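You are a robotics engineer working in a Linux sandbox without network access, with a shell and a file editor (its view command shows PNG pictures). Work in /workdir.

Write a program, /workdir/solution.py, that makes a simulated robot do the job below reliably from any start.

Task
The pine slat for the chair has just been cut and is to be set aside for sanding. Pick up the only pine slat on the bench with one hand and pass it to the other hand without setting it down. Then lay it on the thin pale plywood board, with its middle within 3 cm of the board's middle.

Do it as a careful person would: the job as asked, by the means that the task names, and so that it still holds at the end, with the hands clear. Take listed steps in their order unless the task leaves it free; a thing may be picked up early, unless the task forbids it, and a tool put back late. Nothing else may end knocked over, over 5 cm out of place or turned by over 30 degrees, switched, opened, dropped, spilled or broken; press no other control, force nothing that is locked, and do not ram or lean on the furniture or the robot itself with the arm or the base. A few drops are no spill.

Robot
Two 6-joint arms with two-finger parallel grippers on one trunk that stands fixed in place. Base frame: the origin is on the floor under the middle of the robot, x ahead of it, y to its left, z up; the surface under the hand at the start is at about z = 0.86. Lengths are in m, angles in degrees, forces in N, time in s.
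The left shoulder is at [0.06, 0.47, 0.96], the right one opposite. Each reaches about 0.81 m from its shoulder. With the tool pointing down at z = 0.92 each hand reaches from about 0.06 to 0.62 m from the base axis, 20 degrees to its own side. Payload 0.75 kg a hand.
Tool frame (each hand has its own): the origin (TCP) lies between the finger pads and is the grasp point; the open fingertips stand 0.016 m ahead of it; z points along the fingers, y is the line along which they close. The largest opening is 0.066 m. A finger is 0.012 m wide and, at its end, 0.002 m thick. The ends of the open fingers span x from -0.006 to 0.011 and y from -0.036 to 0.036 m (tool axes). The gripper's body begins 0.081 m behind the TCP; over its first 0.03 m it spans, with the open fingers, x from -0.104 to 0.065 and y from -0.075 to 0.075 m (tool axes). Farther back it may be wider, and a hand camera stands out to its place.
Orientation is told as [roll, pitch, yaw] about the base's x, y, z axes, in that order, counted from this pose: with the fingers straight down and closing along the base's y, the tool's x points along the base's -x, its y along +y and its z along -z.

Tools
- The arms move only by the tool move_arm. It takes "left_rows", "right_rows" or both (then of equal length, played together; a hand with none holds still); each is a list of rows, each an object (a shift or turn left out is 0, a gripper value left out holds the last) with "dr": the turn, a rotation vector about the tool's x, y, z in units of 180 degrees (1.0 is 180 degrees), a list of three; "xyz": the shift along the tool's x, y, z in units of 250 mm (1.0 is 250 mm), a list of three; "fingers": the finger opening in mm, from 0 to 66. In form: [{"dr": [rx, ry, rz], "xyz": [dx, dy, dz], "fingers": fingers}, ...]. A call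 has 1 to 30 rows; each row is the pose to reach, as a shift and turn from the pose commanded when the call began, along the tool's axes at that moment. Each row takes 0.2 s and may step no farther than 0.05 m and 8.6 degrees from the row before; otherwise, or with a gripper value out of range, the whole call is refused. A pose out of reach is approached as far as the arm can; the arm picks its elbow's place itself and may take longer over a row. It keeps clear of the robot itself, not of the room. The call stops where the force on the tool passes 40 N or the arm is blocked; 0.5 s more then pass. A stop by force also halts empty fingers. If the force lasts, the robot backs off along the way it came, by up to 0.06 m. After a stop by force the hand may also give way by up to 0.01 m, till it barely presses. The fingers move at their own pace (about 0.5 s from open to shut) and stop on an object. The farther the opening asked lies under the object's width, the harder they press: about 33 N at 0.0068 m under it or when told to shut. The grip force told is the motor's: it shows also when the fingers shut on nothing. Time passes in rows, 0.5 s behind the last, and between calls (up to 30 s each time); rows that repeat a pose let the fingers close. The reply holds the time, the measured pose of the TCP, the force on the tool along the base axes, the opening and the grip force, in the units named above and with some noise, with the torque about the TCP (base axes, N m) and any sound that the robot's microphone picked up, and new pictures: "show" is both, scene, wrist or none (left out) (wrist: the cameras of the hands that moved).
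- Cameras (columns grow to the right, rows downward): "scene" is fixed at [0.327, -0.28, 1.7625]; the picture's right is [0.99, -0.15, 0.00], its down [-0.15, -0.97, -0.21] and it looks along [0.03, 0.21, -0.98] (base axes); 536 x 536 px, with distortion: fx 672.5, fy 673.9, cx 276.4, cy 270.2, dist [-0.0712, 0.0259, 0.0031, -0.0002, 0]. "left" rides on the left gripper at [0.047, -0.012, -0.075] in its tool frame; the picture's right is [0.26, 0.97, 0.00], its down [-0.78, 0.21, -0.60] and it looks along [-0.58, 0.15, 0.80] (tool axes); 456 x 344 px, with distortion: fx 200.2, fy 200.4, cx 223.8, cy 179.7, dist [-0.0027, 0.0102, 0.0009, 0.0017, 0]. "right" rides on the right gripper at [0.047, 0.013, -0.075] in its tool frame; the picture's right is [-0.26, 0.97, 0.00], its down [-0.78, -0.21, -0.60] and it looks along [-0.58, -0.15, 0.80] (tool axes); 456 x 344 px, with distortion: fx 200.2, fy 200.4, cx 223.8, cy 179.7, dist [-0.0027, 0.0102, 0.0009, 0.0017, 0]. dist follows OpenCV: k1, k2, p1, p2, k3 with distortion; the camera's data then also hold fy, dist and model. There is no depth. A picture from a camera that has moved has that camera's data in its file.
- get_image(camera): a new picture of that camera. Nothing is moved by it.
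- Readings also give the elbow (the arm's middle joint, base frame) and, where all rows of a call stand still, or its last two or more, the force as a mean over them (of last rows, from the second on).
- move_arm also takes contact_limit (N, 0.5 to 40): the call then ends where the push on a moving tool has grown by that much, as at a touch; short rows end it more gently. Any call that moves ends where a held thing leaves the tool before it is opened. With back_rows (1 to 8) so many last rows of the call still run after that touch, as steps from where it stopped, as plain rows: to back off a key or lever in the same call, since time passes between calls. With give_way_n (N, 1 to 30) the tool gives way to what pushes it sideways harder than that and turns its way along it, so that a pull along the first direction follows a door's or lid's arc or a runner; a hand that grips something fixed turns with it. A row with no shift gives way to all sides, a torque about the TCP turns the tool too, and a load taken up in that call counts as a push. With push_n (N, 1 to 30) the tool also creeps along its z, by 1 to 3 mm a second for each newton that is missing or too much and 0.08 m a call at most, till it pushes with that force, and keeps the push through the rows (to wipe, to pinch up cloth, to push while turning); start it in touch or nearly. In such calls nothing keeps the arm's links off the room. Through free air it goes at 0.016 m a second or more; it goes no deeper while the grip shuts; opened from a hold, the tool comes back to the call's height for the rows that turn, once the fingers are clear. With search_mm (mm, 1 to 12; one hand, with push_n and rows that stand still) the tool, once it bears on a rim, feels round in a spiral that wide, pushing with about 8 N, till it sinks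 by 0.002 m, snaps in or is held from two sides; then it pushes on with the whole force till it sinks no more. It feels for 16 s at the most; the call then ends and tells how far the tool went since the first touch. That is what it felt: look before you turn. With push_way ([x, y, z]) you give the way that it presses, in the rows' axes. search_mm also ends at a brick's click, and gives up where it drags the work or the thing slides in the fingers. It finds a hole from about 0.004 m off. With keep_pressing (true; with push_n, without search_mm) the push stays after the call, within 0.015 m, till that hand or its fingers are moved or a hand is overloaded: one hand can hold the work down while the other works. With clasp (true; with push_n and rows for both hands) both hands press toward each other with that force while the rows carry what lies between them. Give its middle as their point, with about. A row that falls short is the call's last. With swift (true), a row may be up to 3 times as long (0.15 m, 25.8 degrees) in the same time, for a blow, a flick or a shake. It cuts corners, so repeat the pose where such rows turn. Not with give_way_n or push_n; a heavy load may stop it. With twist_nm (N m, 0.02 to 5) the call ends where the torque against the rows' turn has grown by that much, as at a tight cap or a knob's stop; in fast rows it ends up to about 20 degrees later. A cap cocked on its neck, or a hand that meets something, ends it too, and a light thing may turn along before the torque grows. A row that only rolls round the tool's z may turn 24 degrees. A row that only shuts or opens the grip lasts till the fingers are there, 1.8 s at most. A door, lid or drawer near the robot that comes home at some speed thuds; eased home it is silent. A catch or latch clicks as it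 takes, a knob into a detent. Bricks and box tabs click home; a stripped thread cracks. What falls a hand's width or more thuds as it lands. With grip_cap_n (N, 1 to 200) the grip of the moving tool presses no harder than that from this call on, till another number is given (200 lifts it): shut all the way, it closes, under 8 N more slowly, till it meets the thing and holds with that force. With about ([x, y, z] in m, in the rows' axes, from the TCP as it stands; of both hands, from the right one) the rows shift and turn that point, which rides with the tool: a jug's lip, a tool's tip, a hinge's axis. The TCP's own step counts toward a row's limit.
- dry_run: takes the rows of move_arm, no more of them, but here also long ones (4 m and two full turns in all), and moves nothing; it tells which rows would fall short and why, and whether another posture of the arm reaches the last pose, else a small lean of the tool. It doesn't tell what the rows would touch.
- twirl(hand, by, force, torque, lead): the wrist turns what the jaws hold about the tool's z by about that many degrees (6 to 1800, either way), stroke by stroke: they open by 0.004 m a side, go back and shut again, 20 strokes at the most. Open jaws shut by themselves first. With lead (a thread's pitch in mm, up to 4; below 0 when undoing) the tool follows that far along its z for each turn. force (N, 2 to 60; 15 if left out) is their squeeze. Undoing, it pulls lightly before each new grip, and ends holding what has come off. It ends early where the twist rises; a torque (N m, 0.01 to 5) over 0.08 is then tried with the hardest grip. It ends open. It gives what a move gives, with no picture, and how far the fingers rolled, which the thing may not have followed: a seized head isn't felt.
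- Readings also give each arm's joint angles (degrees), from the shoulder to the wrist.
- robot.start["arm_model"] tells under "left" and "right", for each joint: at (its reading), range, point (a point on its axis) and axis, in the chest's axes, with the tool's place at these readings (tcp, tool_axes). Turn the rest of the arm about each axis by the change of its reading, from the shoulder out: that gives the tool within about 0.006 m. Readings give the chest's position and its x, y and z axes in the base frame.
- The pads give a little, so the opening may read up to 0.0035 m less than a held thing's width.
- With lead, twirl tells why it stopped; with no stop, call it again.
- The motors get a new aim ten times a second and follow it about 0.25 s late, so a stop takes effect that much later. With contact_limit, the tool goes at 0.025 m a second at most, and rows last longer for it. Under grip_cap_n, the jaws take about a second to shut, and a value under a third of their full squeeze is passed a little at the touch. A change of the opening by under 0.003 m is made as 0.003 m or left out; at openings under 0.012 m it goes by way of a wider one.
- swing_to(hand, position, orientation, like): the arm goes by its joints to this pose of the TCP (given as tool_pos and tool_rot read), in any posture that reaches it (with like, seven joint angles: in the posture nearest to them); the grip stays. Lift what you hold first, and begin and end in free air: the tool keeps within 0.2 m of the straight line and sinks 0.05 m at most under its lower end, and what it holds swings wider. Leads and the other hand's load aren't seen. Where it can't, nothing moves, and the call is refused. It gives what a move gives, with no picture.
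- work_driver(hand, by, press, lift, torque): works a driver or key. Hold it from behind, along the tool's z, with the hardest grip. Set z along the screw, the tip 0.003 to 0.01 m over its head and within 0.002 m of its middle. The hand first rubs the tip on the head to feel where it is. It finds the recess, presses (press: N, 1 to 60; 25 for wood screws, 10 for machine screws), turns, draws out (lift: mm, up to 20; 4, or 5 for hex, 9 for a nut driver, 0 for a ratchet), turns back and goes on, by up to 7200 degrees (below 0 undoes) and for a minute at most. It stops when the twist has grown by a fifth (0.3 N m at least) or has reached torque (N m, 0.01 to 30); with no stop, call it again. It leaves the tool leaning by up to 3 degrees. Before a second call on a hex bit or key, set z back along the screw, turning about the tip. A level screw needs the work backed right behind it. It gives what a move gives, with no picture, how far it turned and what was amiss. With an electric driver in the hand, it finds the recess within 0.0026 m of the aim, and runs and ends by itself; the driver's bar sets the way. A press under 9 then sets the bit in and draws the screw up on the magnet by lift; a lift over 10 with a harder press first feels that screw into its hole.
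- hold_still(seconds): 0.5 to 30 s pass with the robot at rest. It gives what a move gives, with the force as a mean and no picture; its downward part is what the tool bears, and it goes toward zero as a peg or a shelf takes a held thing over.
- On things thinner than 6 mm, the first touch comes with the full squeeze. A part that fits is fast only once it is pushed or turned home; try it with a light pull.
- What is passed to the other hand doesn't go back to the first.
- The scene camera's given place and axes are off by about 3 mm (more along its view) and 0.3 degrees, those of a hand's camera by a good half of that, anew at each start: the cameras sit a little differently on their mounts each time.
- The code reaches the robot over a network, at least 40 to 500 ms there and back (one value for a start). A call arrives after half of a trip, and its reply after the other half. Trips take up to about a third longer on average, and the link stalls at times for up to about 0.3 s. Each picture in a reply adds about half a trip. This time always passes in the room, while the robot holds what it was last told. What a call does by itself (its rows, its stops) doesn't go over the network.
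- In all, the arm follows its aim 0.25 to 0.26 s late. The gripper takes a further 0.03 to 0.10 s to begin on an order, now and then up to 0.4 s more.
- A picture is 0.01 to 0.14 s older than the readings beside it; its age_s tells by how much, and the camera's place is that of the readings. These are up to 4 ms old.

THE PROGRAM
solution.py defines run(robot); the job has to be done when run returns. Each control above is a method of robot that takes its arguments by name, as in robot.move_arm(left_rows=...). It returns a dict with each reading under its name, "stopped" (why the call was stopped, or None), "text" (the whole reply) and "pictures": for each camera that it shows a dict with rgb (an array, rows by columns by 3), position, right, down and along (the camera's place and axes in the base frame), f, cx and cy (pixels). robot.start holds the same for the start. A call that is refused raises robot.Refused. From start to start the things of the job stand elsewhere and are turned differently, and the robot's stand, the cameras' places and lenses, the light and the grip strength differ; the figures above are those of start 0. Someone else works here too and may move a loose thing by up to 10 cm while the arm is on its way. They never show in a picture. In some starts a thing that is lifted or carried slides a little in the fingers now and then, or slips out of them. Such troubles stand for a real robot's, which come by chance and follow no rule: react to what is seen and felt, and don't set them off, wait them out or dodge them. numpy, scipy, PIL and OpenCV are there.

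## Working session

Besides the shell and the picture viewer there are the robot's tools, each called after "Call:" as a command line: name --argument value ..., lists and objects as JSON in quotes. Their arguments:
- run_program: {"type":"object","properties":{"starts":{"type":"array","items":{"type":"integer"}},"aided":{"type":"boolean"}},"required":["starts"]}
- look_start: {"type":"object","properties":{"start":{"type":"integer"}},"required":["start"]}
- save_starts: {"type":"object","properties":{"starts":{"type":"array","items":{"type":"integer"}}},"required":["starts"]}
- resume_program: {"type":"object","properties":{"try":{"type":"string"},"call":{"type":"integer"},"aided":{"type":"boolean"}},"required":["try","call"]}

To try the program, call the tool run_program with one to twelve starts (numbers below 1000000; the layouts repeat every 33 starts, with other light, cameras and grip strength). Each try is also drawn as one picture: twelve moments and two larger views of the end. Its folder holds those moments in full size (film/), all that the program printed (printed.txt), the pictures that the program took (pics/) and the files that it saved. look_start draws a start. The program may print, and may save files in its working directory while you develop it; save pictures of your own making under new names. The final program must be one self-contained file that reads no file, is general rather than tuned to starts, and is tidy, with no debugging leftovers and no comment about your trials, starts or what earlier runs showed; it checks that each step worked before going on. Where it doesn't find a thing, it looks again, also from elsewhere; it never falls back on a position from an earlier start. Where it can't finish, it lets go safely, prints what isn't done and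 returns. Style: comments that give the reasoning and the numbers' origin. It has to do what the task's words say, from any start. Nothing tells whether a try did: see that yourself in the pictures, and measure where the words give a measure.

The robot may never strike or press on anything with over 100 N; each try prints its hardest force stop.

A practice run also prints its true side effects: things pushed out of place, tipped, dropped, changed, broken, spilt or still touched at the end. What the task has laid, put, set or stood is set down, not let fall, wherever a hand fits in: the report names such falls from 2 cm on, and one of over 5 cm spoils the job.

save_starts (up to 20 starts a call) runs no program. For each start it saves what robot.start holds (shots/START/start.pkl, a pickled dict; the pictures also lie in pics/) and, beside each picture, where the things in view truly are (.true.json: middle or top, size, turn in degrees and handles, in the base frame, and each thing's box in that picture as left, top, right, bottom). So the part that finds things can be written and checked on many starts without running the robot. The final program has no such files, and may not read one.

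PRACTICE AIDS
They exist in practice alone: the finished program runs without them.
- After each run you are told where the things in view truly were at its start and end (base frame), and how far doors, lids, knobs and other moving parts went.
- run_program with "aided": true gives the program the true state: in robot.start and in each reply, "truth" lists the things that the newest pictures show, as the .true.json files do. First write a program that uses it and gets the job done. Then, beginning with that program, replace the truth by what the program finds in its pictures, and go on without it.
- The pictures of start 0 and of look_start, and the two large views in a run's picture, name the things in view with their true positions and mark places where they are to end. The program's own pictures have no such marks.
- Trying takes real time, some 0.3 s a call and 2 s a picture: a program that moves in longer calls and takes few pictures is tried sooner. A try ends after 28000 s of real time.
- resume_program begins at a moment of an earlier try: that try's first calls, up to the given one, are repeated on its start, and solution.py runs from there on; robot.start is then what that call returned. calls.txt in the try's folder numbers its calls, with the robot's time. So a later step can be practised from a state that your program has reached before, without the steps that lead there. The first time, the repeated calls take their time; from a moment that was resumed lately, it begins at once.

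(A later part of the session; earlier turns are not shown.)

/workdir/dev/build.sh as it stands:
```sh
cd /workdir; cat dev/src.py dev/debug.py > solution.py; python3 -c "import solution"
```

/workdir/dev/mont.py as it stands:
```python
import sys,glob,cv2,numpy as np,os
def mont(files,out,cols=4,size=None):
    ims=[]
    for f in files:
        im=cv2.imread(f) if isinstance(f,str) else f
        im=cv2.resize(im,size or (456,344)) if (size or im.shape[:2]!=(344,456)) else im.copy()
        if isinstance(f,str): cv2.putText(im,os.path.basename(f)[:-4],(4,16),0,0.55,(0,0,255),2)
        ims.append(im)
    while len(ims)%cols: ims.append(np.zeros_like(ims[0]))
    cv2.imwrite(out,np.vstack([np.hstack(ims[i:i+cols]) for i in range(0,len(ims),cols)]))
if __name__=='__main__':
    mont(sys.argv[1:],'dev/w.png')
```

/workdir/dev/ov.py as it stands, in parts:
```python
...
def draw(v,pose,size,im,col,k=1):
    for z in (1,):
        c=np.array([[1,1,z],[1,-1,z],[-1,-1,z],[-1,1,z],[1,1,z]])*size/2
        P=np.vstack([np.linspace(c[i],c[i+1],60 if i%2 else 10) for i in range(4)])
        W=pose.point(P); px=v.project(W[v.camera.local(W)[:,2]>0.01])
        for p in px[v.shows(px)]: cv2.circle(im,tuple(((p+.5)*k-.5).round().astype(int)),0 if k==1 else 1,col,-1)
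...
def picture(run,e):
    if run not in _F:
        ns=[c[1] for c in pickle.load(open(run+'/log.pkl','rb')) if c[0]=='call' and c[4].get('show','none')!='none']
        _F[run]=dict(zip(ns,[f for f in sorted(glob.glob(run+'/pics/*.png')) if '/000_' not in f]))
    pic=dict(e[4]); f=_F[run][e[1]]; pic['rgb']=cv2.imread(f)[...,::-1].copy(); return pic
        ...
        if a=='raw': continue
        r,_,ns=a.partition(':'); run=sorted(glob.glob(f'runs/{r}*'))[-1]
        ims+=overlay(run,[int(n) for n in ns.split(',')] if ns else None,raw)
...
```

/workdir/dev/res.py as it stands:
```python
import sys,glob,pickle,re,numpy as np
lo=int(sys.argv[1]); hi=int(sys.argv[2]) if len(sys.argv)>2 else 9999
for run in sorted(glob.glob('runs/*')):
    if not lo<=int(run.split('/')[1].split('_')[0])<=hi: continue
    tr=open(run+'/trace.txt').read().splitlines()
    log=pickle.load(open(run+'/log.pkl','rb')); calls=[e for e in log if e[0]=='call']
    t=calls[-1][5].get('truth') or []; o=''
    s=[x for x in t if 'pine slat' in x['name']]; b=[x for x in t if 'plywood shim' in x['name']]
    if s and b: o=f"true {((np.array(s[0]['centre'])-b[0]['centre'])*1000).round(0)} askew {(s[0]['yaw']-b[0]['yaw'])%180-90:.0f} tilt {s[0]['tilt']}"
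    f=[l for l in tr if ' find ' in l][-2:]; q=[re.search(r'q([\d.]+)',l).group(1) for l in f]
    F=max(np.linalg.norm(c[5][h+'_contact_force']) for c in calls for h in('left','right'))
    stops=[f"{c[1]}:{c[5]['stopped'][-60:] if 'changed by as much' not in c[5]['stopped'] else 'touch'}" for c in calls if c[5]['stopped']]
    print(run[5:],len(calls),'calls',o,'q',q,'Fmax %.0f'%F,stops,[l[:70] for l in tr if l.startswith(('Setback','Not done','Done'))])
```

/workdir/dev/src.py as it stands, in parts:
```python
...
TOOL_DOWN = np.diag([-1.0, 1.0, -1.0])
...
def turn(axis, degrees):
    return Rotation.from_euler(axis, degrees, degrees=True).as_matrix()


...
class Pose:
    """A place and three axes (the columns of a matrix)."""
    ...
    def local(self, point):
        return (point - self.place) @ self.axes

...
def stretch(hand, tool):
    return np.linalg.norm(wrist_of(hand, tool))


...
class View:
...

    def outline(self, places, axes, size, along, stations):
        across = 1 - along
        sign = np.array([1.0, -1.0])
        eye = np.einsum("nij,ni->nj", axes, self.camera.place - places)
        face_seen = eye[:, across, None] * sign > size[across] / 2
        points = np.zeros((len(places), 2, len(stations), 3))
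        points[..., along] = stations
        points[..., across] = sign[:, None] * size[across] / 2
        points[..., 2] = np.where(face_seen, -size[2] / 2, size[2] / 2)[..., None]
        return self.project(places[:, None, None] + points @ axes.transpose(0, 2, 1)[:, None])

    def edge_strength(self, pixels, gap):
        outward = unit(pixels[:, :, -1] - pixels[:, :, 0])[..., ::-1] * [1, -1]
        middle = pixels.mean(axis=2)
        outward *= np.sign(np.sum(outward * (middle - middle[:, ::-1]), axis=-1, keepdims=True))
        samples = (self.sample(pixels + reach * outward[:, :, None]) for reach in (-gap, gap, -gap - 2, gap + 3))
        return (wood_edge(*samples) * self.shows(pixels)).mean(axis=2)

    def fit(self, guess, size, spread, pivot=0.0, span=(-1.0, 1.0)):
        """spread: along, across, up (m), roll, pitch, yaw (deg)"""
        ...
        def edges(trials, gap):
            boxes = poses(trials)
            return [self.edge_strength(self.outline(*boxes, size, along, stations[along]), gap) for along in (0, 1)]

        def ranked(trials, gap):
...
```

```bash
cd /workdir && python3 dev/res.py 12 | cut -c1-420; sed -n 1,75p runs/012_start103/trace.txt | cut -c1-190
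```

```text
012_start100 53 calls true [ 2. -3. 15.] askew 15 tilt 0 q ['0.67', '0.48'] Fmax 33 [] ['Done.']
012_start101 45 calls true [ -6. -13.  15.] askew 6 tilt 0 q ['0.69', '0.47'] Fmax 31 [] ['Done.']
012_start102 45 calls true [ 0. -4. 15.] askew 18 tilt 0 q ['0.71', '0.44'] Fmax 31 [] ['Done.']
012_start103 147 calls true [-87. -70. 106.] askew 86 tilt 15 q ['0.76', '0.79'] Fmax 37 ['147: arm was blocked; the commanded pose is now the measured one'] ['Setback: the left hand does not come to rest round the slat', 'Setback: the left hand does not come to rest round the slat', 'Setback: the left hand does not come to rest round the slat', 'Setback: the left hand does not come to rest round the slat', 'Setback:
012_start104 52 calls true [-13.  -3.  15.] askew 13 tilt 0 q ['0.69', '0.39'] Fmax 25 [] ['Done.']
012_start105 47 calls true [-16.  -4.  15.] askew 16 tilt 0 q ['0.69', '0.46'] Fmax 28 [] ['Done.']
012_start106 55 calls true [-10.   0.  15.] askew 10 tilt 0 q ['0.66', '0.53'] Fmax 28 [] ['Done.']
012_start107 48 calls true [ 5. -3. 15.] askew 5 tilt 0 q ['0.67', '0.46'] Fmax 35 [] ['Done.']
012_start108 47 calls true [ 4. -4. 15.] askew 0 tilt 0 q ['0.67', '0.49'] Fmax 37 [] ['Done.']
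012_start42 53 calls true [-1. -2. 15.] askew 1 tilt 0 q ['0.67', '0.51'] Fmax 36 [] ['Done.']
  1 t2 park<survey Lx9 [ 292.4  398.6 1097.5] [-0.5  0.6 -0.2] F[10.  -4.   4.7] w66.0 g0 Rx9 [ 292.5 -398.1 1098.6] [0.2 0.3 0.1] F[10.7  4.4  5.2] w66.0 g0 S[0.497, -0.22, 0.87] y-22.0 t0 
  2 scene  S[0.497, -0.22, 0.87] y-22.0 t0
  2    find scene [270. 140.   9.] q0.76 sides[76.7 75. ] ends[77.  77.2] at[514.6 -26.1 864.5] -14.6
  2    find scene [300.  38.  20.] q0.79 sides[82.  78.1] ends[75.3 76.1] at[ 495.5 -222.5  870. ] -21.7
  3 t13 take<pick Rx8 [ 347.5 -170.3 1060.6] [  0.2 -30.2 -21.8] F[ -6.6 -14.3  -8. ] w66.0 g0 S[0.497, -0.22, 0.87] y-22.0 t0
  4 t15 take<pick Rx5 [ 352.  -161.8  958.9] [  0.7 -30.4 -22.3] F[0.4 3.7 7.1] w66.0 g0 S[0.497, -0.22, 0.87] y-22.0 t0
  5    fit right S take<pick sides[79.3 78.7] ends[43.5 81.1] d[ 8.4 17.9 14.2] ypr[ 3.7 -4.3 -0.5] tcp[-159.1   -8.7   81. ] [ -4.2 -26.1   0.8]
  6 t18 take<pick Rx6 [ 435.4 -183.7  923.5] [ -1.4 -33.9 -17.6] F[-11.6 -11.    1. ] w66.0 g0 S[0.497, -0.22, 0.87] y-22.0 t0
  7    fit right S take<pick sides[78.4 77.3] ends[64.  0.] d[ 5.  -3.9 -5. ] ypr[ 0.5 -1.1  0.3] tcp[-79.5   1.3  46. ] [ -0.3 -28.5  -1. ]
  8 t21 take<pick Rx4 [ 455.7 -185.3  894.3] [  0.3 -35.7 -17.3] F[1.3 3.5 5.7] w66.0 g0 S[0.497, -0.22, 0.87] y-22.0 t0
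  9    fit right S take<pick sides[78.6 79.5] ends[76.4  0. ] d[ 5.3  0.9 -3.6] ypr[ 0.1  1.6 -0.1] tcp[-63.7   4.2  17.8] [ -0.1 -31.9   0.7]
 10 t23 take<pick Rx1 [ 456.1 -185.9  887.1] [  0.4 -35.7 -17.3] F[0.7 3.5 5.8] w66.0 g0 S[0.497, -0.22, 0.87] y-22.0 t0
 11    fit right S take<pick sides[78.8 74.9] ends[78.  0.] d[ 4.7  0.4 -0.5] ypr[ 0.1  0.2 -0.5] tcp[-63.    3.8  11.7] [ -0.6 -32.1   1.4]
 12 t26 fingers<take Rx4 [ 456.7 -186.7  886.2] [  0.5 -35.8 -17.4] F[-2.1 -1.1  4.6] w37.5 g32 S[0.499, -0.218, 0.87] y-23.0 t0
 13 t28 pick<advance Rx7 [ 454.4 -189.2  951.6] [ -2.8 -34.2 -15.5] F[ 0.  -0.9 -9.8] w37.5 g31 S[0.496, -0.216, 0.934] y-22.0 t2
 14 t29 pick<advance Rx4 [ 457.5 -187.   976.1] [  0.5 -35.7 -17.7] F[ 3.   2.  -7.7] w37.5 g31 S[0.5, -0.213, 0.96] y-22.0 t1
 15    fit right S regard_grip<pick sides[65.6 67.6] ends[46.2  0. ] d[ 4.1 -0.2 -1.1] ypr[-1.   1.1 -0.1] tcp[-61.9   0.1  11.4] [  0.9 -31.1   0.1]
 16 t36 carry<hand_over Rx23 [ 418.6 -137.6  987.7] [ -2.  -32.3  92.4] F[-14.9  -8.2  -4.4] w37.5 g32 S[0.426, -0.09, 0.993] y86.0 t6
 17 t38 carry<hand_over Rx4 [ 419.9 -137.   974.7] [ -0.1 -31.4  91.2] F[-10.7  -7.4  -1.3] w37.5 g32 S[0.428, -0.089, 0.979] y86.0 t5
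 18    fit right S regard_grip<hand_over sides[61.5 58.1] ends[84.8  0. ] d[4.4 0.2 1.1] ypr[ 0.2 -0.4  0.4] tcp[-61.9  -0.   10.4] [  1.  -30.7  -0.4]
 19 t42 take<hand_over Lx14 [ 420.1   78.8 1062.1] [ -0.1 -29.1 -89.1] F[-15.3  12.2  -7.2] w66.0 g0 S[0.429, -0.089, 0.978] y85.0 t5
 20 t43 take<hand_over Lx1 [ 421.4   73.5 1051.5] [  0.2 -29.5 -90.2] F[ 2.2 -1.4  6.4] w66.0 g0 S[0.429, -0.089, 0.978] y86.0 t5
 21    fit left S take<hand_over sides[72.4 77.8] ends[52.  57.8] d[42.7  8.3 33.3] ypr[-4.2  0.1  0.4] tcp[-195.3  -16.4   51.7] [  3.9 -30.1   0.3]
 22 t46 take<hand_over Lx6 [ 430.3  -15.  1036. ] [ -1.  -29.  -93.8] F[-18.5  19.8  -9.1] w66.0 g0 S[0.429, -0.089, 0.978] y86.0 t5
 23    fit left S take<hand_over sides[75.9 78. ] ends[43.8 15.9] d[11.  -1.7 -4.4] ypr[-0.8  0.7  0.3] tcp[-118.6    1.6   44.3] [  1.  -30.4  -1. ]
 24 t49 take<hand_over Lx4 [430.1 -27.1 981.8] [ -2.1 -27.5 -93.7] F[ 24.7 -25.5   5.3] w66.0 g0 S[0.429, -0.089, 0.978] y86.0 t5
 25    fit left S take<hand_over sides[71.7 73.9] ends[43.2 17. ] d[ 8.9  0.2 -2.2] ypr[ 0.5 -1.2  0.2] tcp[-104.2    0.6   -9.3] [  0.8 -27.5  -2.6]
 26 t52 take<hand_over Lx4 [ 427.   -26.4 1025. ] [  0.  -29.  -94.8] F[-19.3  20.6  -8.1] w66.0 g0 S[0.429, -0.089, 0.978] y86.0 t5
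 27    fit left S take<hand_over sides[76.7 76.4] ends[51.6 19.5] d[16.7 -0.4 -0.2] ypr[-0.2  0.9 -0.8] tcp[-112.7   -1.9   34. ] [ -0.7 -29.9   0.4]
 28 t54 take<hand_over Lx4 [428.1 -27.4 977.6] [ -1.8 -27.4 -94. ] F[ 20.1 -21.9   3.4] w66.0 g0 S[0.429, -0.089, 0.977] y86.0 t5
 29    fit left S take<hand_over sides[70.2 73.2] ends[42.7 16.3] d[ 6.8  0.4 -0.3] ypr[ 0.4 -1.   0.2] tcp[-101.7   -1.1  -13. ] [ -0.  -27.4  -1.7]
 30 t57 take<hand_over Lx4 [ 426.5  -25.3 1023.9] [  0.2 -28.9 -95.1] F[-20.   21.3  -9.9] w66.0 g0 S[0.429, -0.089, 0.977] y86.0 t5
 31    fit left S take<hand_over sides[76.6 77.5] ends[36.6 16.2] d[14.9 -0.3 -0.6] ypr[-0.7  0.3  0.3] tcp[-111.7   -2.6   33.7] [ -0.2 -29.1  -0. ]
 32 t60 take<hand_over Lx4 [428.5 -26.4 977. ] [ -1.7 -27.2 -94. ] F[ 24.8 -26.6   3.9] w66.0 g0 S[0.429, -0.089, 0.977] y86.0 t5
 33    fit left S take<hand_over sides[72.8 73.3] ends[41.5 14.8] d[13.1  0.5 -0.1] ypr[ 0.6 -0.3 -0.1] tcp[-109.2   -1.4  -13.1] [  0.3 -27.1  -1.6]
Setback: the left hand does not come to rest round the slat
 34 t63 let_go<recover Lx7 [ 404.1   17.  1055.5] [ -1.1 -27.7 -94.4] F[ 18.8 -19.6   6.6] w66.0 g0 S[0.427, -0.087, 0.978] y87.0 t6
 35 t67 park<recover Lx15 [ 289.4  404.6 1105.3] [-2.2 -0.5 -0.4] F[10.1 -3.4  5.9] w66.0 g0 S[0.428, -0.088, 0.977] y87.0 t6
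 36 t68 rise<recover Rx4 [ 420.3 -136.5  992.2] [  2.1 -30.2  90.1] F[-2.5  0.7 -9.9] w37.5 g32 S[0.426, -0.088, 0.996] y87.0 t6
 37    fit right S regard_grip<recover sides[66.2 58.8] ends[72.2  0. ] d[ 5.3 -0.  -0.5] ypr[ 0.9 -0.4  0.2] tcp[-62.8   0.1  10.9] [  0.1 -30.4  -0.6]
 38 t71 carry<hand_over Rx4 [ 423.7 -137.1  971.8] [ -0.7 -30.5  90.1] F[17.3 11.  -0.5] w37.5 g32 S[0.432, -0.089, 0.976] y85.0 t5
 39    fit right S regard_grip<hand_over sides[59.1 59.5] ends[83.7  0. ] d[4.1 0.1 0.4] ypr[ 0.2 -0.3  1. ] tcp[-61.6   0.2  10.5] [  0.5 -30.1  -1.7]
 40 t76 take<hand_over Lx14 [ 422.2   77.9 1058.4] [ -0.3 -28.5 -89. ] F[-13.8  12.1  -7.5] w66.0 g0 S[0.43, -0.09, 0.976] y85.0 t5
 41 t77 take<hand_over Lx1 [ 423.5   72.2 1048.3] [ -0.6 -29.7 -90.2] F[ 2.9 -2.8  6. ] w66.0 g0 S[0.43, -0.09, 0.976] y85.0 t5
 42    fit left S take<hand_over sides[72.4 77.5] ends[64.3 57.9] d[43.2  7.5 33.2] ypr[-4.1  0.7  0.2] tcp[-195.5  -16.4   48.4] [  3.7 -31.    0. ]
 43 t80 take<hand_over Lx6 [ 434.6  -17.4 1042.1] [ -0.4 -29.  -93.7] F[-14.3  15.5  -6.1] w66.0 g0 S[0.43, -0.09, 0.977] y85.0 t5
 44    fit left S take<hand_over sides[76.2 77.1] ends[53.9 12.5] d[14.9  0.5  4.5] ypr[-1.1 -0.7  0.5] tcp[-121.7   -0.3   35.7] [  1.6 -28.7  -0.9]
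 45 t83 take<hand_over Lx4 [436.5 -28.2 993.7] [ -1.5 -29.  -94.1] F[ 23.6 -22.9   5.4] w66.0 g0 S[0.43, -0.09, 0.977] y85.0 t5
 46    fit left S take<hand_over sides[72.7 75.5] ends[59.4 16. ] d[ 2.3 -3.  -8.4] ypr[ 0.8 -0.2 -0.3] tcp[-98.5   5.3  -2.7] [  0.2 -28.8  -1.5]
 47 t86 take<hand_over Lx4 [ 433.6  -25.5 1026.4] [ -0.1 -30.1 -95. ] F[-17.7  17.8  -8.4] w66.0 g0 S[0.43, -0.09, 0.978] y85.0 t5
 48    fit left S take<hand_over sides[76.5 74.8] ends[45.3 14.1] d[12.2 -0.4  1.3] ypr[-0.4  0.7 -0.8] tcp[-110.4    2.6   33. ] [ -1.1 -31.    1.3]
 49 t88 take<hand_over Lx4 [435.3 -26.7 980.5] [ -2.1 -28.5 -93.9] F[ 25.1 -26.9   5.1] w66.0 g0 S[0.43, -0.09, 0.979] y85.0 t5
 50    fit left S take<hand_over sides[70.2 72.6] ends[48.7 15.5] d[ 1.4  0.3 -0.3] ypr[ 0.4 -0.5  1. ] tcp[-98.    4.8 -12.6] [  0.2 -28.9  -1.8]
 51 t91 take<hand_over Lx4 [ 432.4  -25.  1027.6] [ -0.1 -30.2 -95.1] F[-19.6  20.7  -8.9] w66.0 g0 S[0.43, -0.09, 0.979] y85.0 t5
 52    fit left S take<hand_over sides[76.5 75.2] ends[38.4 12.8] d[12.8 -0.1  0.6] ypr[-0.5  0.3  0.3] tcp[-111.3    1.9   34.1] [ -0.3 -30.9  -0.1]
 53 t94 take<hand_over Lx4 [433.2 -25.3 979.9] [ -2.1 -28.5 -94. ] F[ 25.2 -25.8   5.8] w66.0 g0 S[0.43, -0.09, 0.979] y85.0 t5
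 54    fit left S take<hand_over sides[69.1 72.2] ends[49.2 15.3] d[-2.3  0.1  0.3] ypr[ 0.5 -0.3  0.4] tcp[-95.7   2.2 -13.9] [  0.5 -28.9  -2.7]
Setback: the left hand does not come to rest round the slat
 55 t97 let_go<recover Lx7 [ 409.7   19.7 1058.2] [ -1.5 -29.  -94.2] F[ 19.  -21.3   5.9] w66.0 g0 S[0.429, -0.089, 0.98] y86.0 t5
 56 t101 park<recover Lx15 [ 289.7  403.1 1105.1] [-1.8 -0.9 -0.9] F[10.4 -4.4  5.8] w66.0 g0 S[0.429, -0.089, 0.981] y86.0 t5
 57 t102 rise<recover Rx4 [ 420.7 -137.1 1000.4] [ -0.4 -30.5  90.1] F[ -0.7   0.6 -10.1] w37.2 g31 S[0.427, -0.089, 1.004] y86.0 t5
 58    fit right S regard_grip<recover sides[58.5 63.6] ends[72.8  0. ] d[19.7  0.   0. ] ypr[-0.6  1.1 -0.5] tcp[-77.6  -0.1  10.1] [  0.8 -31.2  -1.2]
 59 t105 carry<hand_over Rx4 [ 421.4 -137.4  984.6] [ -2.6 -31.6  91.5] F[8.3 6.1 2.5] w37.2 g31 S[0.429, -0.089, 0.989] y86.0 t6
 60 t106 carry<hand_over Rx1 [ 419.4 -136.8  979.9] [ -2.3 -31.9  91.7] F[1.8 2.3 6.2] w37.2 g31 S[0.427, -0.089, 0.985] y86.0 t6
 61    fit right S regard_grip<hand_over sides[51.7 63.5] ends[76.4  0. ] d[28.8  0.8  0.3] ypr[-0.4  0.9  1.2] tcp[-86.6  -0.8   9.4] [  2.  -32.1  -2.6]
 62 t111 take<hand_over Lx14 [ 421.9   82.3 1062.2] [  0.4 -29.4 -89.3] F[-14.3  11.5  -8. ] w66.0 g0 S[0.427, -0.09, 0.982] y86.0 t6
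 63 t112 take<hand_over Lx1 [ 419.8   74.7 1053.3] [ -0.1 -30.6 -90.4] F[ 1.9 -1.2  5.3] w66.0 g0 S[0.427, -0.09, 0.982] y86.0 t6
 64    fit left S take<hand_over sides[72.2 76.6] ends[65.7 40.2] d[21.9  9.1 33.7] ypr[-3.2  1.9  0.1] tcp[-176.9  -15.3   46.8] [  2.9 -32.4   0.1]
 65 t114 take<hand_over Lx6 [ 430.   -17.9 1046. ] [ -0.5 -28.6 -93.3] F[-14.1  15.1  -5.9] w66.0 g0 S[0.427, -0.09, 0.981] y86.0 t6
 66    fit left S take<hand_over sides[74.2 77. ] ends[63.4 12.9] d[25.8  0.9  5.6] ypr[-0.9 -0.6  0. ] tcp[-109.7   -1.7   32. ] [  1.  -29.1  -0.9]
 67 t117 take<hand_over Lx4 [ 429.   -18.  1043.9] [ -1.  -27.9 -93.2] F[-14.6  15.4  -6.8] w66.0 g0 S[0.427, -0.09, 0.981] y86.0 t6
 68    fit left S take<hand_over sides[71.7 76.6] ends[31.3 12.9] d[28.5 -0.3 -6.7] ypr[-0.4  0.7 -0.5] tcp[-113.1   -2.3   41.7] [  1.2 -29.7  -0.2]
 69 t120 take<hand_over Lx4 [431.8 -28.3 993.5] [ -1.9 -27.2 -93.7] F[ 23.5 -24.2   6.1] w66.0 g0 S[0.427, -0.09, 0.98] y86.0 t6
 70    fit left S take<hand_over sides[71.9 76.2] ends[71.1 11.1] d[21.3 -2.4 -6. ] ypr[ 0.8 -0.5  0.4] tcp[-94.8   4.1  -4.6] [  0.3 -28.2  -1.9]
 71 t122 take<hand_over Lx4 [ 429.4  -25.6 1029. ] [ -0.4 -28.3 -94.5] F[-15.5  17.9  -6. ] w66.0 g0 S[0.427, -0.09, 0.98] y86.0 t6
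```

View /workdir/runs/012_start103/film.png

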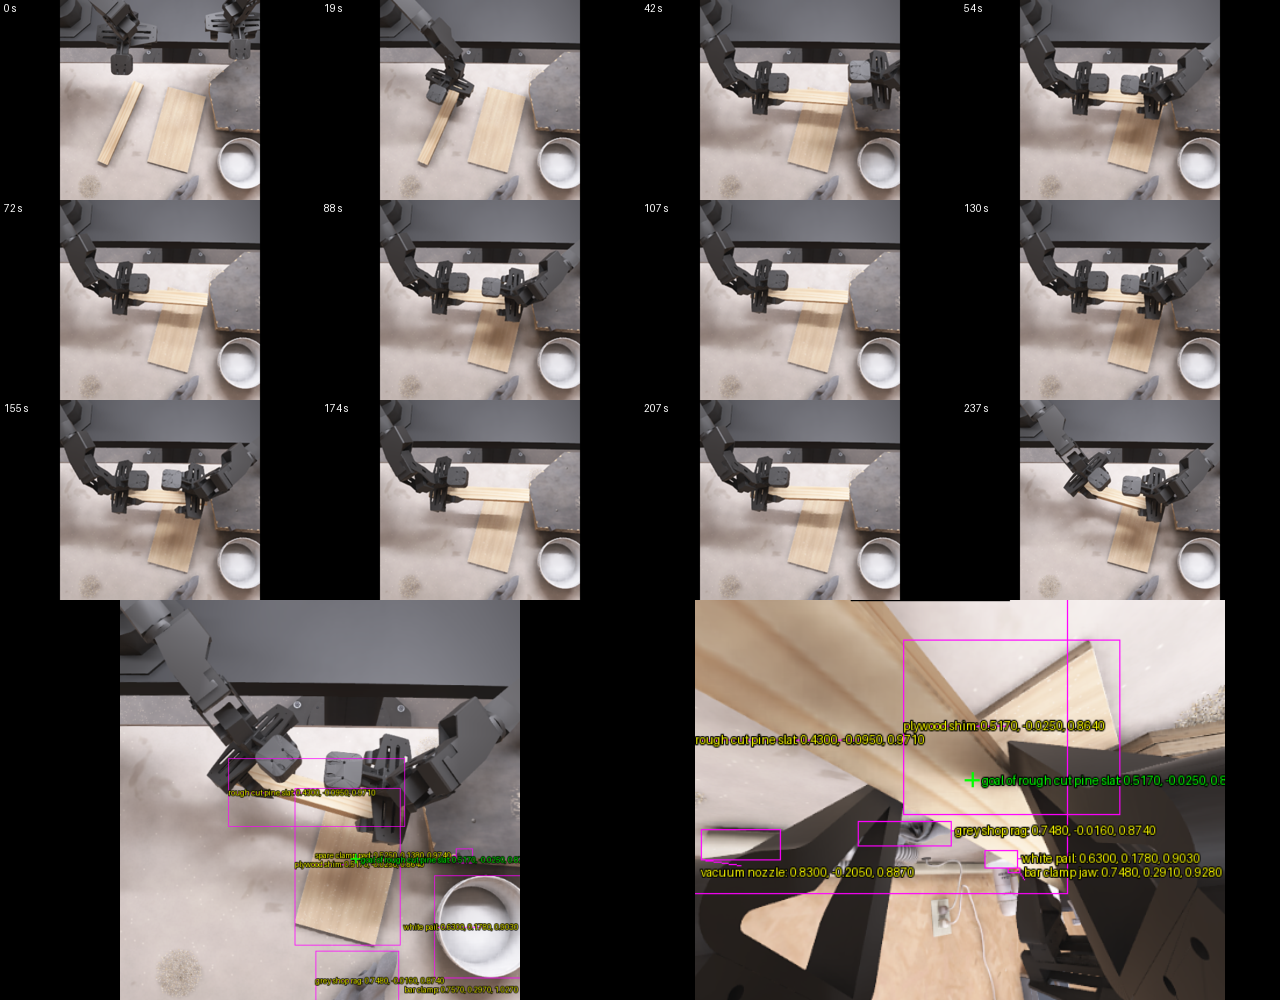

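```bash
cd /workdir && cat > dev/cmd.py <<'E'
import sys,pickle,glob; sys.path.insert(0,'dev')
import numpy as np
from src import *
np.set_printoptions(precision=1,suppress=True,linewidth=220)
def series(run,hand):
    log=pickle.load(open(run+'/log.pkl','rb')); calls=[e for e in log if e[0]=='call']
    T=lambda r:Pose(r[hand+'_tool_pos'],turn('xyz',r[hand+'_tool_rot'])@TOOL_DOWN)
    s=int(run.split('start')[1]); cmd=None; out=[]
    for c in calls:
        r=c[5]; rows=c[4].get(hand+'_rows')
        if not rows: continue
        if cmd is None or r['stopped']: cmd=T(r); continue
        l=rows[-1]; cmd=cmd@Pose(np.array(l.get('xyz',[0,0,0]))*.25,Rotation.from_rotvec(np.array(l.get('dr',[0,0,0]))*np.pi).as_matrix())
        out.append((c,cmd,T(r),len(rows),np.array(l.get('xyz',[0,0,0]))*.25))
    return out
if __name__=='__main__':
    run=sorted(glob.glob(f'runs/{sys.argv[1]}*'))[-1]; hand=sys.argv[2]; lo,hi=int(sys.argv[3]),int(sys.argv[4]); prev=None
    for c,cmd,t,n,sh in series(run,hand):
        if lo<=c[1]<=hi and prev and np.any(sh):
            r=c[5]; print(c[1],c[3][:14],'x%d'%n,'asked',prev.axes@sh*1000,'got',(t.place-prev.place)*1000,'cmd-meas',(cmd.place-t.place)*1000,'q',np.array(r[hand+'_joint angles']),'%.3f'%stretch(hand,t))
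        prev=t
E
python3 dev/cmd.py 012_start103 left 1 54; python3 - <<'E'
import pickle
log=pickle.load(open('/workdir/runs/012_start103/log.pkl','rb')); calls={e[1]:e for e in log if e[0]=='call'}
for n in (26,28): print(calls[n][4]); print(calls[n][5]['text'][:900])
E
```

```text
19 take<hand_over x14 asked [ 129.7 -325.2  -38.6] got [ 128.5 -320.6  -35. ] cmd-meas [ 1.4 -5.6 -3.2] q [ 39.3  21.4   0.   65.   22.6  75.2 -52.1] 0.540
20 take<hand_over x1 asked [ -0.2  -4.1 -16.2] got [  1.3  -5.3 -10.6] cmd-meas [-0.3 -4.5 -8.8] q [ 39.6  22.2   0.   65.9  23.2  73.4 -53.6] 0.538
22 take<hand_over x6 asked [ 10.2 -89.1  -7.3] got [  9.  -88.1 -14.6] cmd-meas [-0.1 -5.2 -0.5] q [ 45.6  45.4   0.   28.6  21.9  86.7 -46. ] 0.599
24 take<hand_over x4 asked [ -2.3 -10.  -34.1] got [ -1.3 -11.1 -56.3] cmd-meas [-2.7 -3.4 19.7] q [ 46.6  47.2   0.   35.4  21.5  80.2 -48.1] 0.592
26 take<hand_over x4 asked [-0.2  0.  19.6] got [-2.9  0.7 43.1] cmd-meas [-0.2 -3.4 -3.9] q [ 46.8  46.4   0.   29.   21.2  84.7 -46.3] 0.598
28 take<hand_over x4 asked [ -0.1   0.4 -23.6] got [  1.   -0.6 -47.6] cmd-meas [-1.6 -2.1 19.9] q [ 46.9  46.6   0.   37.3  21.4  78.9 -48.6] 0.590
30 take<hand_over x4 asked [ 0.   0.  23.3] got [-1.6  2.  46.1] cmd-meas [-0.3 -3.4 -3.1] q [ 46.8  45.5   0.   30.8  21.1  83.8 -46.8] 0.597
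32 take<hand_over x4 asked [  0.1   0.1 -23.3] got [  1.9  -1.  -46.9] cmd-meas [-2.5 -2.4 20.4] q [ 46.9  46.3   0.   37.8  21.1  78.6 -48.6] 0.589
34 let_go<recover x7 asked [-23.4  44.3  75.6] got [-24.1  43.2  78.6] cmd-meas [-2.2  1.4 15.5] q [ 45.4  32.2   0.   48.2  21.5  82.  -49. ] 0.575
35 park<recover x15 asked [-114.1  383.    44.5] got [-114.7  387.6   49.8] cmd-meas [-0.9 -1.8 -1.3] q [ 14.2 -22.8   0.  104.1   2.1  97.7  14.1] 0.418
40 take<hand_over x14 asked [ 133.6 -331.1  -44.8] got [ 132.8 -326.7  -46.9] cmd-meas [ 1.3 -5.1 -2.9] q [ 39.4  22.2   0.   64.2  22.3  75.6 -51.9] 0.542
41 take<hand_over x1 asked [  1.1  -3.3 -14.5] got [  1.3  -5.7 -10.1] cmd-meas [ 0.9 -2.8 -7.3] q [ 39.3  23.1   0.   65.1  24.   73.9 -54.2] 0.540
43 take<hand_over x6 asked [ 10.2 -88.9  -4.9] got [ 10.8 -89.6  -4.5] cmd-meas [-0.5 -2.1 -5.9] q [ 45.7  49.3   0.   20.   21.3  90.7 -44.1] 0.604
45 take<hand_over x4 asked [ -0.6  -9.5 -25.4] got [  2.3 -11.3 -42.5] cmd-meas [-3.2 -1.1 17.2] q [ 46.   48.5   0.   31.1  22.4  82.  -48.1] 0.597
47 take<hand_over x4 asked [ 0.1 -0.1 13. ] got [-2.1  1.6 37.1] cmd-meas [-0.4 -3.5 -2.5] q [ 46.   47.6   0.   26.9  22.4  85.3 -46.9] 0.600
49 take<hand_over x4 asked [ -0.5   0.4 -22.7] got [  1.7  -1.1 -45.9] cmd-meas [-2.8 -2.  20.7] q [ 46.   47.7   0.   35.   22.6  79.7 -49.1] 0.593
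51 take<hand_over x4 asked [ 0.1 -0.2 22.9] got [-2.8  1.7 47.1] cmd-meas [-0.2 -3.  -3.5] q [ 46.   46.9   0.   27.8  22.5  84.9 -47.1] 0.599
53 take<hand_over x4 asked [  0.    0.3 -23.8] got [  0.7  -0.1 -48. ] cmd-meas [-1.2 -2.5 20.5] q [ 46.   46.6   0.   37.1  22.7  78.8 -49.6] 0.590
{'left_rows': [{'xyz': [-0.005442000383011836, -0.00048293139257106206, -0.010436126257447786], 'dr': [0.0, 0.0, 0.0]}, {'xyz': [-0.01814000127670612, -0.001609771308570207, -0.034787087524825955], 'dr': [0.0, 0.0, 0.0]}, {'xyz': [-0.030838002170400402, -0.0027366112245693517, -0.05913804879220412], 'dr': [0.0, 0.0, 0.0]}, {'xyz': [-0.03628000255341224, -0.003219542617140414, -0.06957417504965191], 'dr': [0.0, 0.0, 0.0]}]}
time_s: 51.6
left_tool_pos: [0.427, -0.0264, 1.025]
left_tool_rot: [0.0, -29.0, -94.8]
left_contact_force: [-19.3, 20.6, -8.1]
left_ft_torque: [-0.28, -0.12, 0.05]
left_gripper_width: 0.066
left_grip_force: 0.1
left_joint angles: [46.8, 46.4, 0.0, 29.0, 21.2, 84.7, -46.3]
left_elbow: [0.237, 0.2821, 1.1241]
right_tool_pos: [0.4214, -0.1368, 0.9737]
right_tool_rot: [0.0, -31.3, 91.0]
right_contact_force: [-4.0, -2.0, -0.2]
right_ft_torque: [-0.03, 0.02, -0.05]
right_gripper_width: 0.0375
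right_grip_force: 31.5
right_joint angles: [32.3, 16.5, 0.0, 90.3, 30.9, 59.7, -71.4]
right_elbow: [0.1799, -0.394, 1.2311]
left joints allow a turn about the tool's z of: [120.0, -220.0]
chest position: [-0.0001, -0.0001, 0.9599]
chest axes: [[1.0, 0.0, 0.0], [0.0, 1.0, 0.0], [0.0, 0.0, 1.0]]
{'left_rows': [{'xyz': [0.007074596401209265, -8.143986515010137e-05, 0.012293127110296153], 'dr': [0.0, 0.0, 0.0]}, {'xyz': [0.023581988004030885, -0.0002714662171670046, 0.040977090367653846], 'dr': [0.0, 0.0, 0.0]}, {'xyz': [0.0400893796068525, -0.0004614925691839078, 0.06966105362501153], 'dr': [0.0, 0.0, 0.0]}, {'xyz': [0.04716397600806177, -0.0005429324343340092, 0.08195418073530769], 'dr': [0.0, 0.0, 0.0]}]}
time_s: 54.3
left_tool_pos: [0.4281, -0.0274, 0.9776]
left_tool_rot: [-1.8, -27.4, -94.0]
left_contact_force: [20.1, -21.9, 3.4]
left_ft_torque: [0.32, 0.13, -0.06]
left_gripper_width: 0.066
left_grip_force: 0.1
left_joint angles: [46.9, 46.6, 0.0, 37.3, 21.4, 78.9, -48.6]
left_elbow: [0.237, 0.2809, 1.1228]
right_tool_pos: [0.4215, -0.1368, 0.9735]
right_tool_rot: [0.0, -31.3, 90.9]
right_contact_force: [-4.3, -2.9, -0.1]
right_ft_torque: [-0.01, 0.07, -0.02]
right_gripper_width: 0.0375
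right_grip_force: 32.0
right_joint angles: [32.3, 16.5, 0.0, 90.3, 30.9, 59.7, -71.3]
right_elbow: [0.1799, -0.394, 1.2311]
left joints allow a turn about the tool's z of: [120.0, -220.0]
chest position: [-0.0001, -0.0001, 0.9599]
chest axes: [[1.0, 0.0, 0.0], [0.0, 1.0, 0.0], [0.0, 0.0, 1.0]]
```

```bash
cd /workdir && ls runs/012_start103/film/ && python3 - <<'E'
import cv2,glob,numpy as np
fs=sorted(glob.glob('runs/012_start103/film/*.png'))+sorted(glob.glob('runs/012_start103/film/*.jpg'))
ims=[cv2.imread(f) for f in fs[2:4]]
print(ims[0].shape)
h=ims[0].shape[0]
out=np.hstack([cv2.resize(im[int(h*.28):int(h*.72),int(h*.1):int(h*.9)],None,fx=2,fy=2,interpolation=cv2.INTER_CUBIC) for im in ims])
cv2.imwrite('dev/w.png',out)
E
```

```text
00_0s.png
01_19s.png
02_42s.png
03_54s.png
04_72s.png
05_88s.png
06_107s.png
07_130s.png
08_155s.png
09_174s.png
10_207s.png
11_237s.png
(400, 640, 3)
```

View /workdir/dev/w.png

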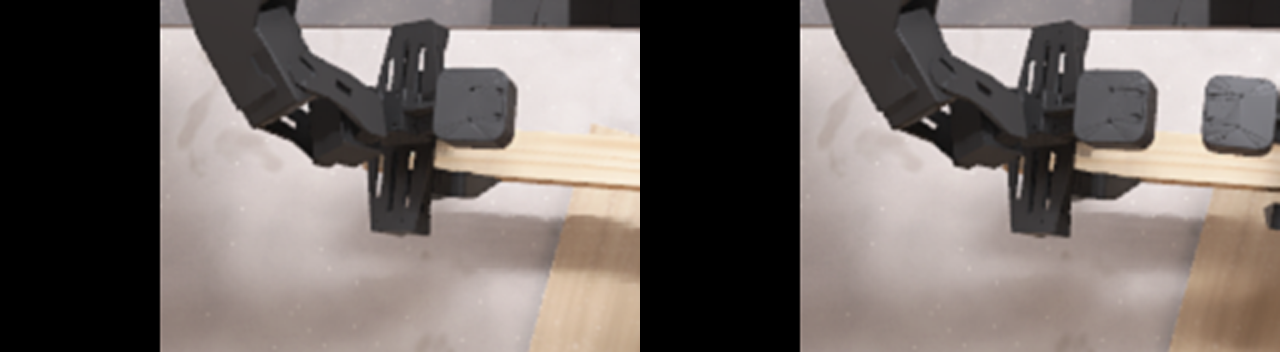

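```bash
cd /workdir && python3 - <<'E'
import cv2,glob,numpy as np
fs=sorted(glob.glob('runs/012_start103/film/*.png'))
ims=[cv2.imread(fs[i]) for i in (4,3)]
out=np.vstack([cv2.resize(im[120:270,130:520],None,fx=3,fy=3,interpolation=cv2.INTER_CUBIC) for im in ims])
cv2.imwrite('dev/w2.png',out)
E
python3 dev/ov.py 012_start103:18,21,23,29; cat runs/012_start103/pics/000_scene.json | head -c 600
```

```text
{"position": [0.6149, -0.0736, 1.7506], "right": [-0.0157, 0.9999, 0.0], "down": [0.976, 0.0154, -0.2174], "along": [-0.2174, -0.0034, -0.9761], "f": 680.7, "cx": 276.4, "cy": 270.2, "fy": 682.1, "dist": [-0.0712, 0.0259, 0.0031, -0.0002, 0], "model": "radial", "age_s": 0.043}
```

View /workdir/dev/w2.png

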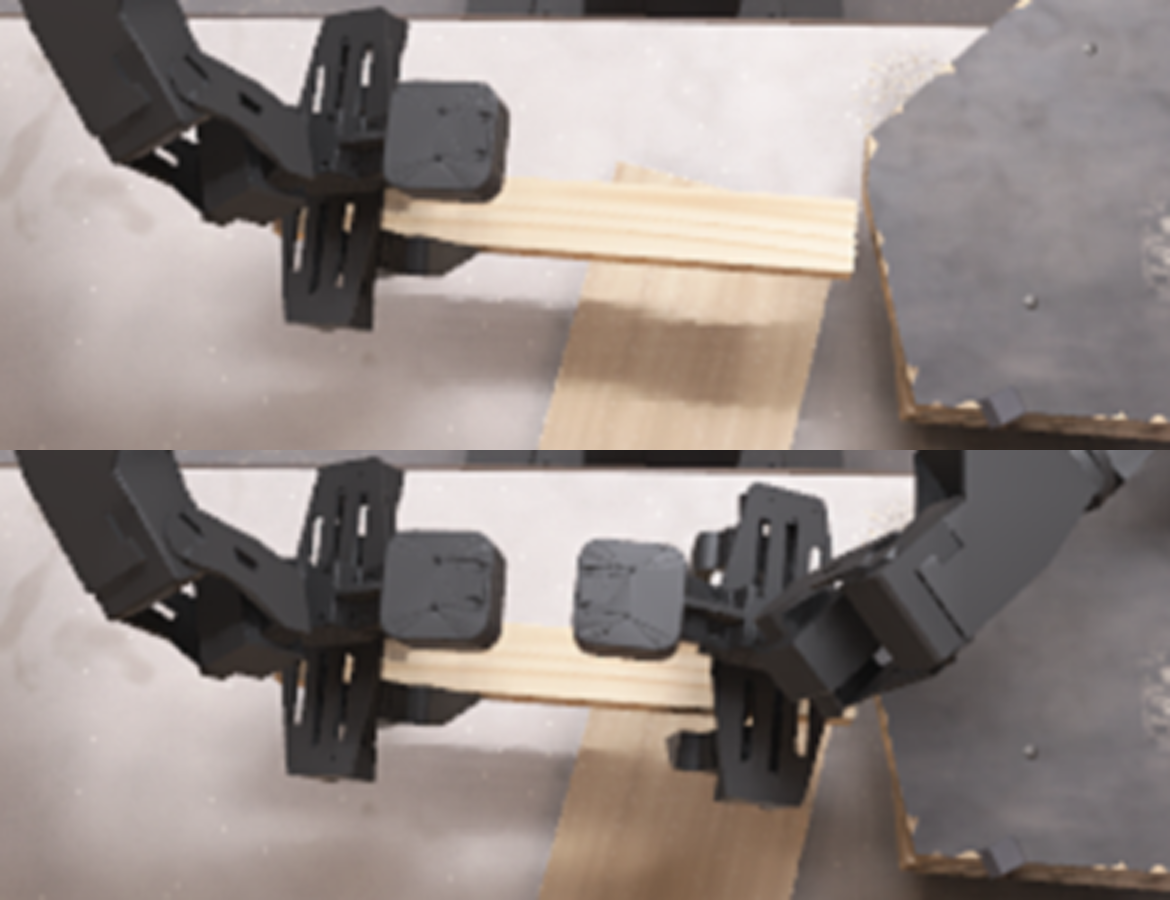

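View /workdir/dev/w.png

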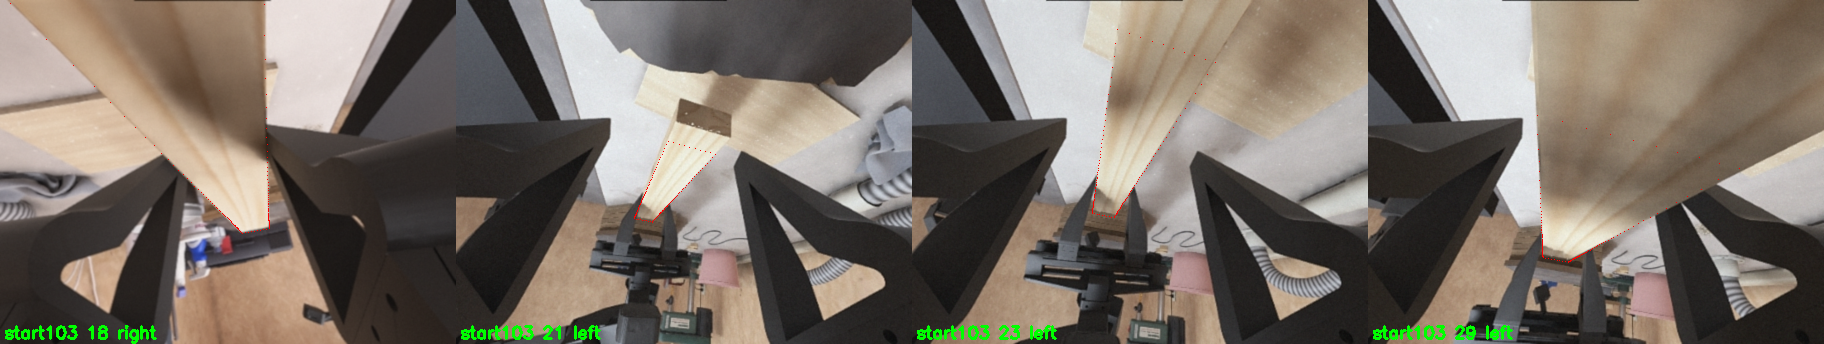

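```bash
cd /workdir && python3 - <<'E'
s=open('dev/src.py').read()
def rep(a,b,n=1):
    global s
    assert s.count(a)==n,(a,s.count(a))
    s=s.replace(a,b)
rep('''    def outline(self, places, axes, size, along, stations):
''','''    def outline(self, places, axes, size, along, stations, top_only=False):
''')
rep('''        points[..., 2] = np.where(face_seen, -size[2] / 2, size[2] / 2)[..., None]
''','''        points[..., 2] = np.where(face_seen & (not top_only), -size[2] / 2, size[2] / 2)[..., None]
''')
rep('''            return [self.edge_strength(self.outline(*boxes, size, along, stations[along]), gap) for along in (0, 1)]
''','''            sides, ends, end_tops = (self.edge_strength(self.outline(*boxes, size, along, stations[along], top_only), gap)
                                     for along, top_only in ((0, False), (1, False), (1, True)))
            return sides, (ends + end_tops) / 2
''')
open('dev/src.py','w').write(s)
E
cat > dev/t5.py <<'E'
import sys,pickle,glob; sys.path.insert(0,'dev')
import numpy as np
from src import *
from ov import picture
from multiprocessing import Pool
np.set_printoptions(precision=0,suppress=True,linewidth=220)
def one(run):
    log=pickle.load(open(run+'/log.pkl','rb')); o=run[5:].ljust(13); done=set()
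    for e in log:
        if e[0]=='fit' and e[3].startswith('take') and e[7][0]==0.015 and e[3] not in done:
            done.add(e[3]); v=View(picture(run,e),False); g=Pose(*e[5]); f=v.fit(g,e[6],e[7],e[8],e[9]); old=Pose(*e[10])
            o+=f" | {e[3][5:9]} {e[1]:2d} old {g.local(old.place)*1000} {e[12]*100} new {g.local(f.pose.place)*1000} {f.ends*100} {f.sides*100}".ljust(92)
    return o
with Pool(4) as p:
    for o in p.map(one,[r for r in sorted(glob.glob('runs/*')) if int(r[5:8])>=int(sys.argv[1])]): print(o)
E
python3 dev/t5.py 10
```

```text
010_start13   | pick  7 old [ 12. -16.  -8.] [78. 81.] new [ 12. -15.  -9.] [78. 60.] [81. 78.]           | hand 25 old [ 1.  4. -2.] [36. 63.] new [ 1.  4. -2.] [41. 55.] [72. 73.]                
010_start21   | pick  7 old [7. 1. 4.] [82. 81.] new [7. 1. 4.] [82. 58.] [81. 81.]                       | hand 21 old [  4.  -3. -12.] [38. 55.] new [-11.  -1. -13.] [63. 49.] [66. 64.]          
010_start42   | pick 11 old [ 34. -17.   1.] [71. 78.] new [ 34. -18.   0.] [71. 61.] [81. 79.]           | hand 27 old [17. -9. -8.] [67. 61.] new [ 1. -8. -6.] [69. 47.] [73. 70.]                
010_start84   | pick  5 old [  8. -21. -11.] [57. 80.] new [  9. -21. -12.] [57. 59.] [78. 75.]           | hand 23 old [ 0. -5. -2.] [62. 47.] new [ 3. -5. -7.] [45. 44.] [29. 44.]                
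010_start91  
011_start16   | pick  6 old [ -3. -12.  -4.] [77. 80.] new [ -3. -13.  -4.] [77. 58.] [80. 79.]           | hand 20 old [ 8. -2. 14.] [56. 73.] new [ 8. -1. 14.] [57. 43.] [79. 83.]                
011_start26   | pick  7 old [ -9. -26. -26.] [78. 81.] new [-10. -26. -26.] [78. 60.] [79. 78.]           | hand 25 old [  4.  -1. -12.] [14. 47.] new [ 36.   2. -10.] [16. 10.] [74. 76.]          
011_start30   | pick  6 old [-4.  7.  3.] [78. 83.] new [-4.  7.  3.] [78. 60.] [80. 76.]                 | hand 19 old [ 8. -5. -5.] [27. 51.] new [-6. -6. -7.] [60. 50.] [73. 75.]                
011_start42   | pick 11 old [ 26. -16.   1.] [71. 78.] new [ 26. -16.   1.] [71. 60.] [80. 80.]           | hand 79 old [18. -6. -4.] [33. 52.] new [-1. -4. -4.] [71. 46.] [73. 72.]                
011_start91   | pick 10 old [-4. -5. -4.] [56. 81.] new [-4. -5. -4.] [56. 59.] [81. 79.]                 | hand 24 old [11. -7. -2.] [28. 47.] new [-3. -6. -4.] [63. 48.] [72. 75.]                
011_start98   | pick 15 old [ -7. -10.  -4.] [79. 82.] new [ -7. -10.  -4.] [79. 59.] [77. 80.]           | hand 31 old [20. -2. 16.] [74. 46.] new [ 8. -2. 15.] [70. 46.] [72. 70.]                
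012_start100  | pick  6 old [ -3. -23. -23.] [74. 82.] new [ -3. -23. -24.] [74. 60.] [80. 77.]           | hand 26 old [25. -9. -6.] [58.  8.] new [25. -9. -5.] [58.  9.] [72. 76.]                
012_start101  | pick  6 old [ -0.  -2. -11.] [78. 82.] new [  0.  -2. -12.] [78. 58.] [75. 79.]           | hand 20 old [25.  9.  1.] [75. 78.] new [44.  9.  5.] [73.  9.] [72. 75.]                
012_start102  | pick  7 old [-2. 11. -2.] [79. 82.] new [-2. 11. -2.] [78. 59.] [79. 79.]                 | hand 21 old [16. -5. -7.] [18. 62.] new [16. -6. -5.] [19. 37.] [60. 67.]                
012_start103  | pick  5 old [ 8. 22. 19.] [43. 81.] new [ 7. 22. 19.] [44. 58.] [79. 79.]                 | hand 21 old [43.  4. 33.] [52. 58.] new [21.  6. 33.] [66. 45.] [72. 76.]                
012_start104  | pick  5 old [-3. -3. -8.] [75. 82.] new [-3. -3. -8.] [75. 56.] [77. 77.]                 | hand 21 old [ 3. -6. -2.] [11. 48.] new [-6. -5. -8.] [32. 45.] [45. 71.]                
012_start105  | pick  6 old [-3.  4. -1.] [77. 82.] new [-3.  4. -2.] [77. 59.] [80. 75.]                 | hand 20 old [21. -4. -4.] [47. 54.] new [ 8. -4. -4.] [62. 51.] [73. 74.]                
012_start106  | pick  7 old [-2. 17. -0.] [67. 82.] new [-2. 17. -0.] [67. 60.] [80. 80.]                 | hand 25 old [15.  3. 14.] [46. 60.] new [ 0.  3. 16.] [57. 46.] [77. 79.]                
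012_start107  | pick  6 old [-22.  16.   0.] [76. 44.] new [-22.  16.   0.] [76. 39.] [81. 74.]           | hand 21 old [  7.  -1. -12.] [63. 47.] new [ -4.   0. -12.] [63. 45.] [73. 75.]          
012_start108  | pick  7 old [ 11. -13.   3.] [68. 81.] new [ 12. -14.   2.] [69. 61.] [81. 79.]           | hand 21 old [16. -7. -4.] [32. 50.] new [16. -7. -3.] [34. 30.] [73. 76.]                
012_start42   | pick 11 old [23. -5.  3.] [68. 79.] new [23. -5.  3.] [68. 59.] [80. 79.]                 | hand 25 old [14. -5. -7.] [40. 50.] new [-2. -4. -6.] [58. 47.] [73. 71.]                
```

```bash
cd /workdir && cat > dev/t6.py <<'E'
import sys,pickle,glob; sys.path.insert(0,'dev')
import numpy as np,cv2
from src import *
from ov import picture,draw
from mont import mont
ims=[]
for a in sys.argv[1:]:
    r,n=a.split(':'); run=sorted(glob.glob(f'runs/{r}*'))[-1]
    e=[e for e in pickle.load(open(run+'/log.pkl','rb')) if e[0]=='fit' and e[1]==int(n)][-1]
    pic=picture(run,e); v=View(pic,False); f=v.fit(Pose(*e[5]),e[6],e[7],e[8],e[9])
    im=cv2.resize(pic['rgb'][...,::-1],None,fx=2,fy=2,interpolation=cv2.INTER_CUBIC); draw(v,f.pose,e[6],im,(0,0,255),2)
    im=im[100:500,200:656].copy(); cv2.putText(im,a,(4,390),0,0.55,(0,255,0),2); ims.append(im)
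mont(ims,'dev/w.png',cols=min(4,len(ims)))
E
python3 dev/t6.py 011_start26:25 010_start84:23 012_start100:26 012_start101:20 012_start102:21 012_start104:21 012_start108:21 011_start16:20
```

```text
(no output)
```

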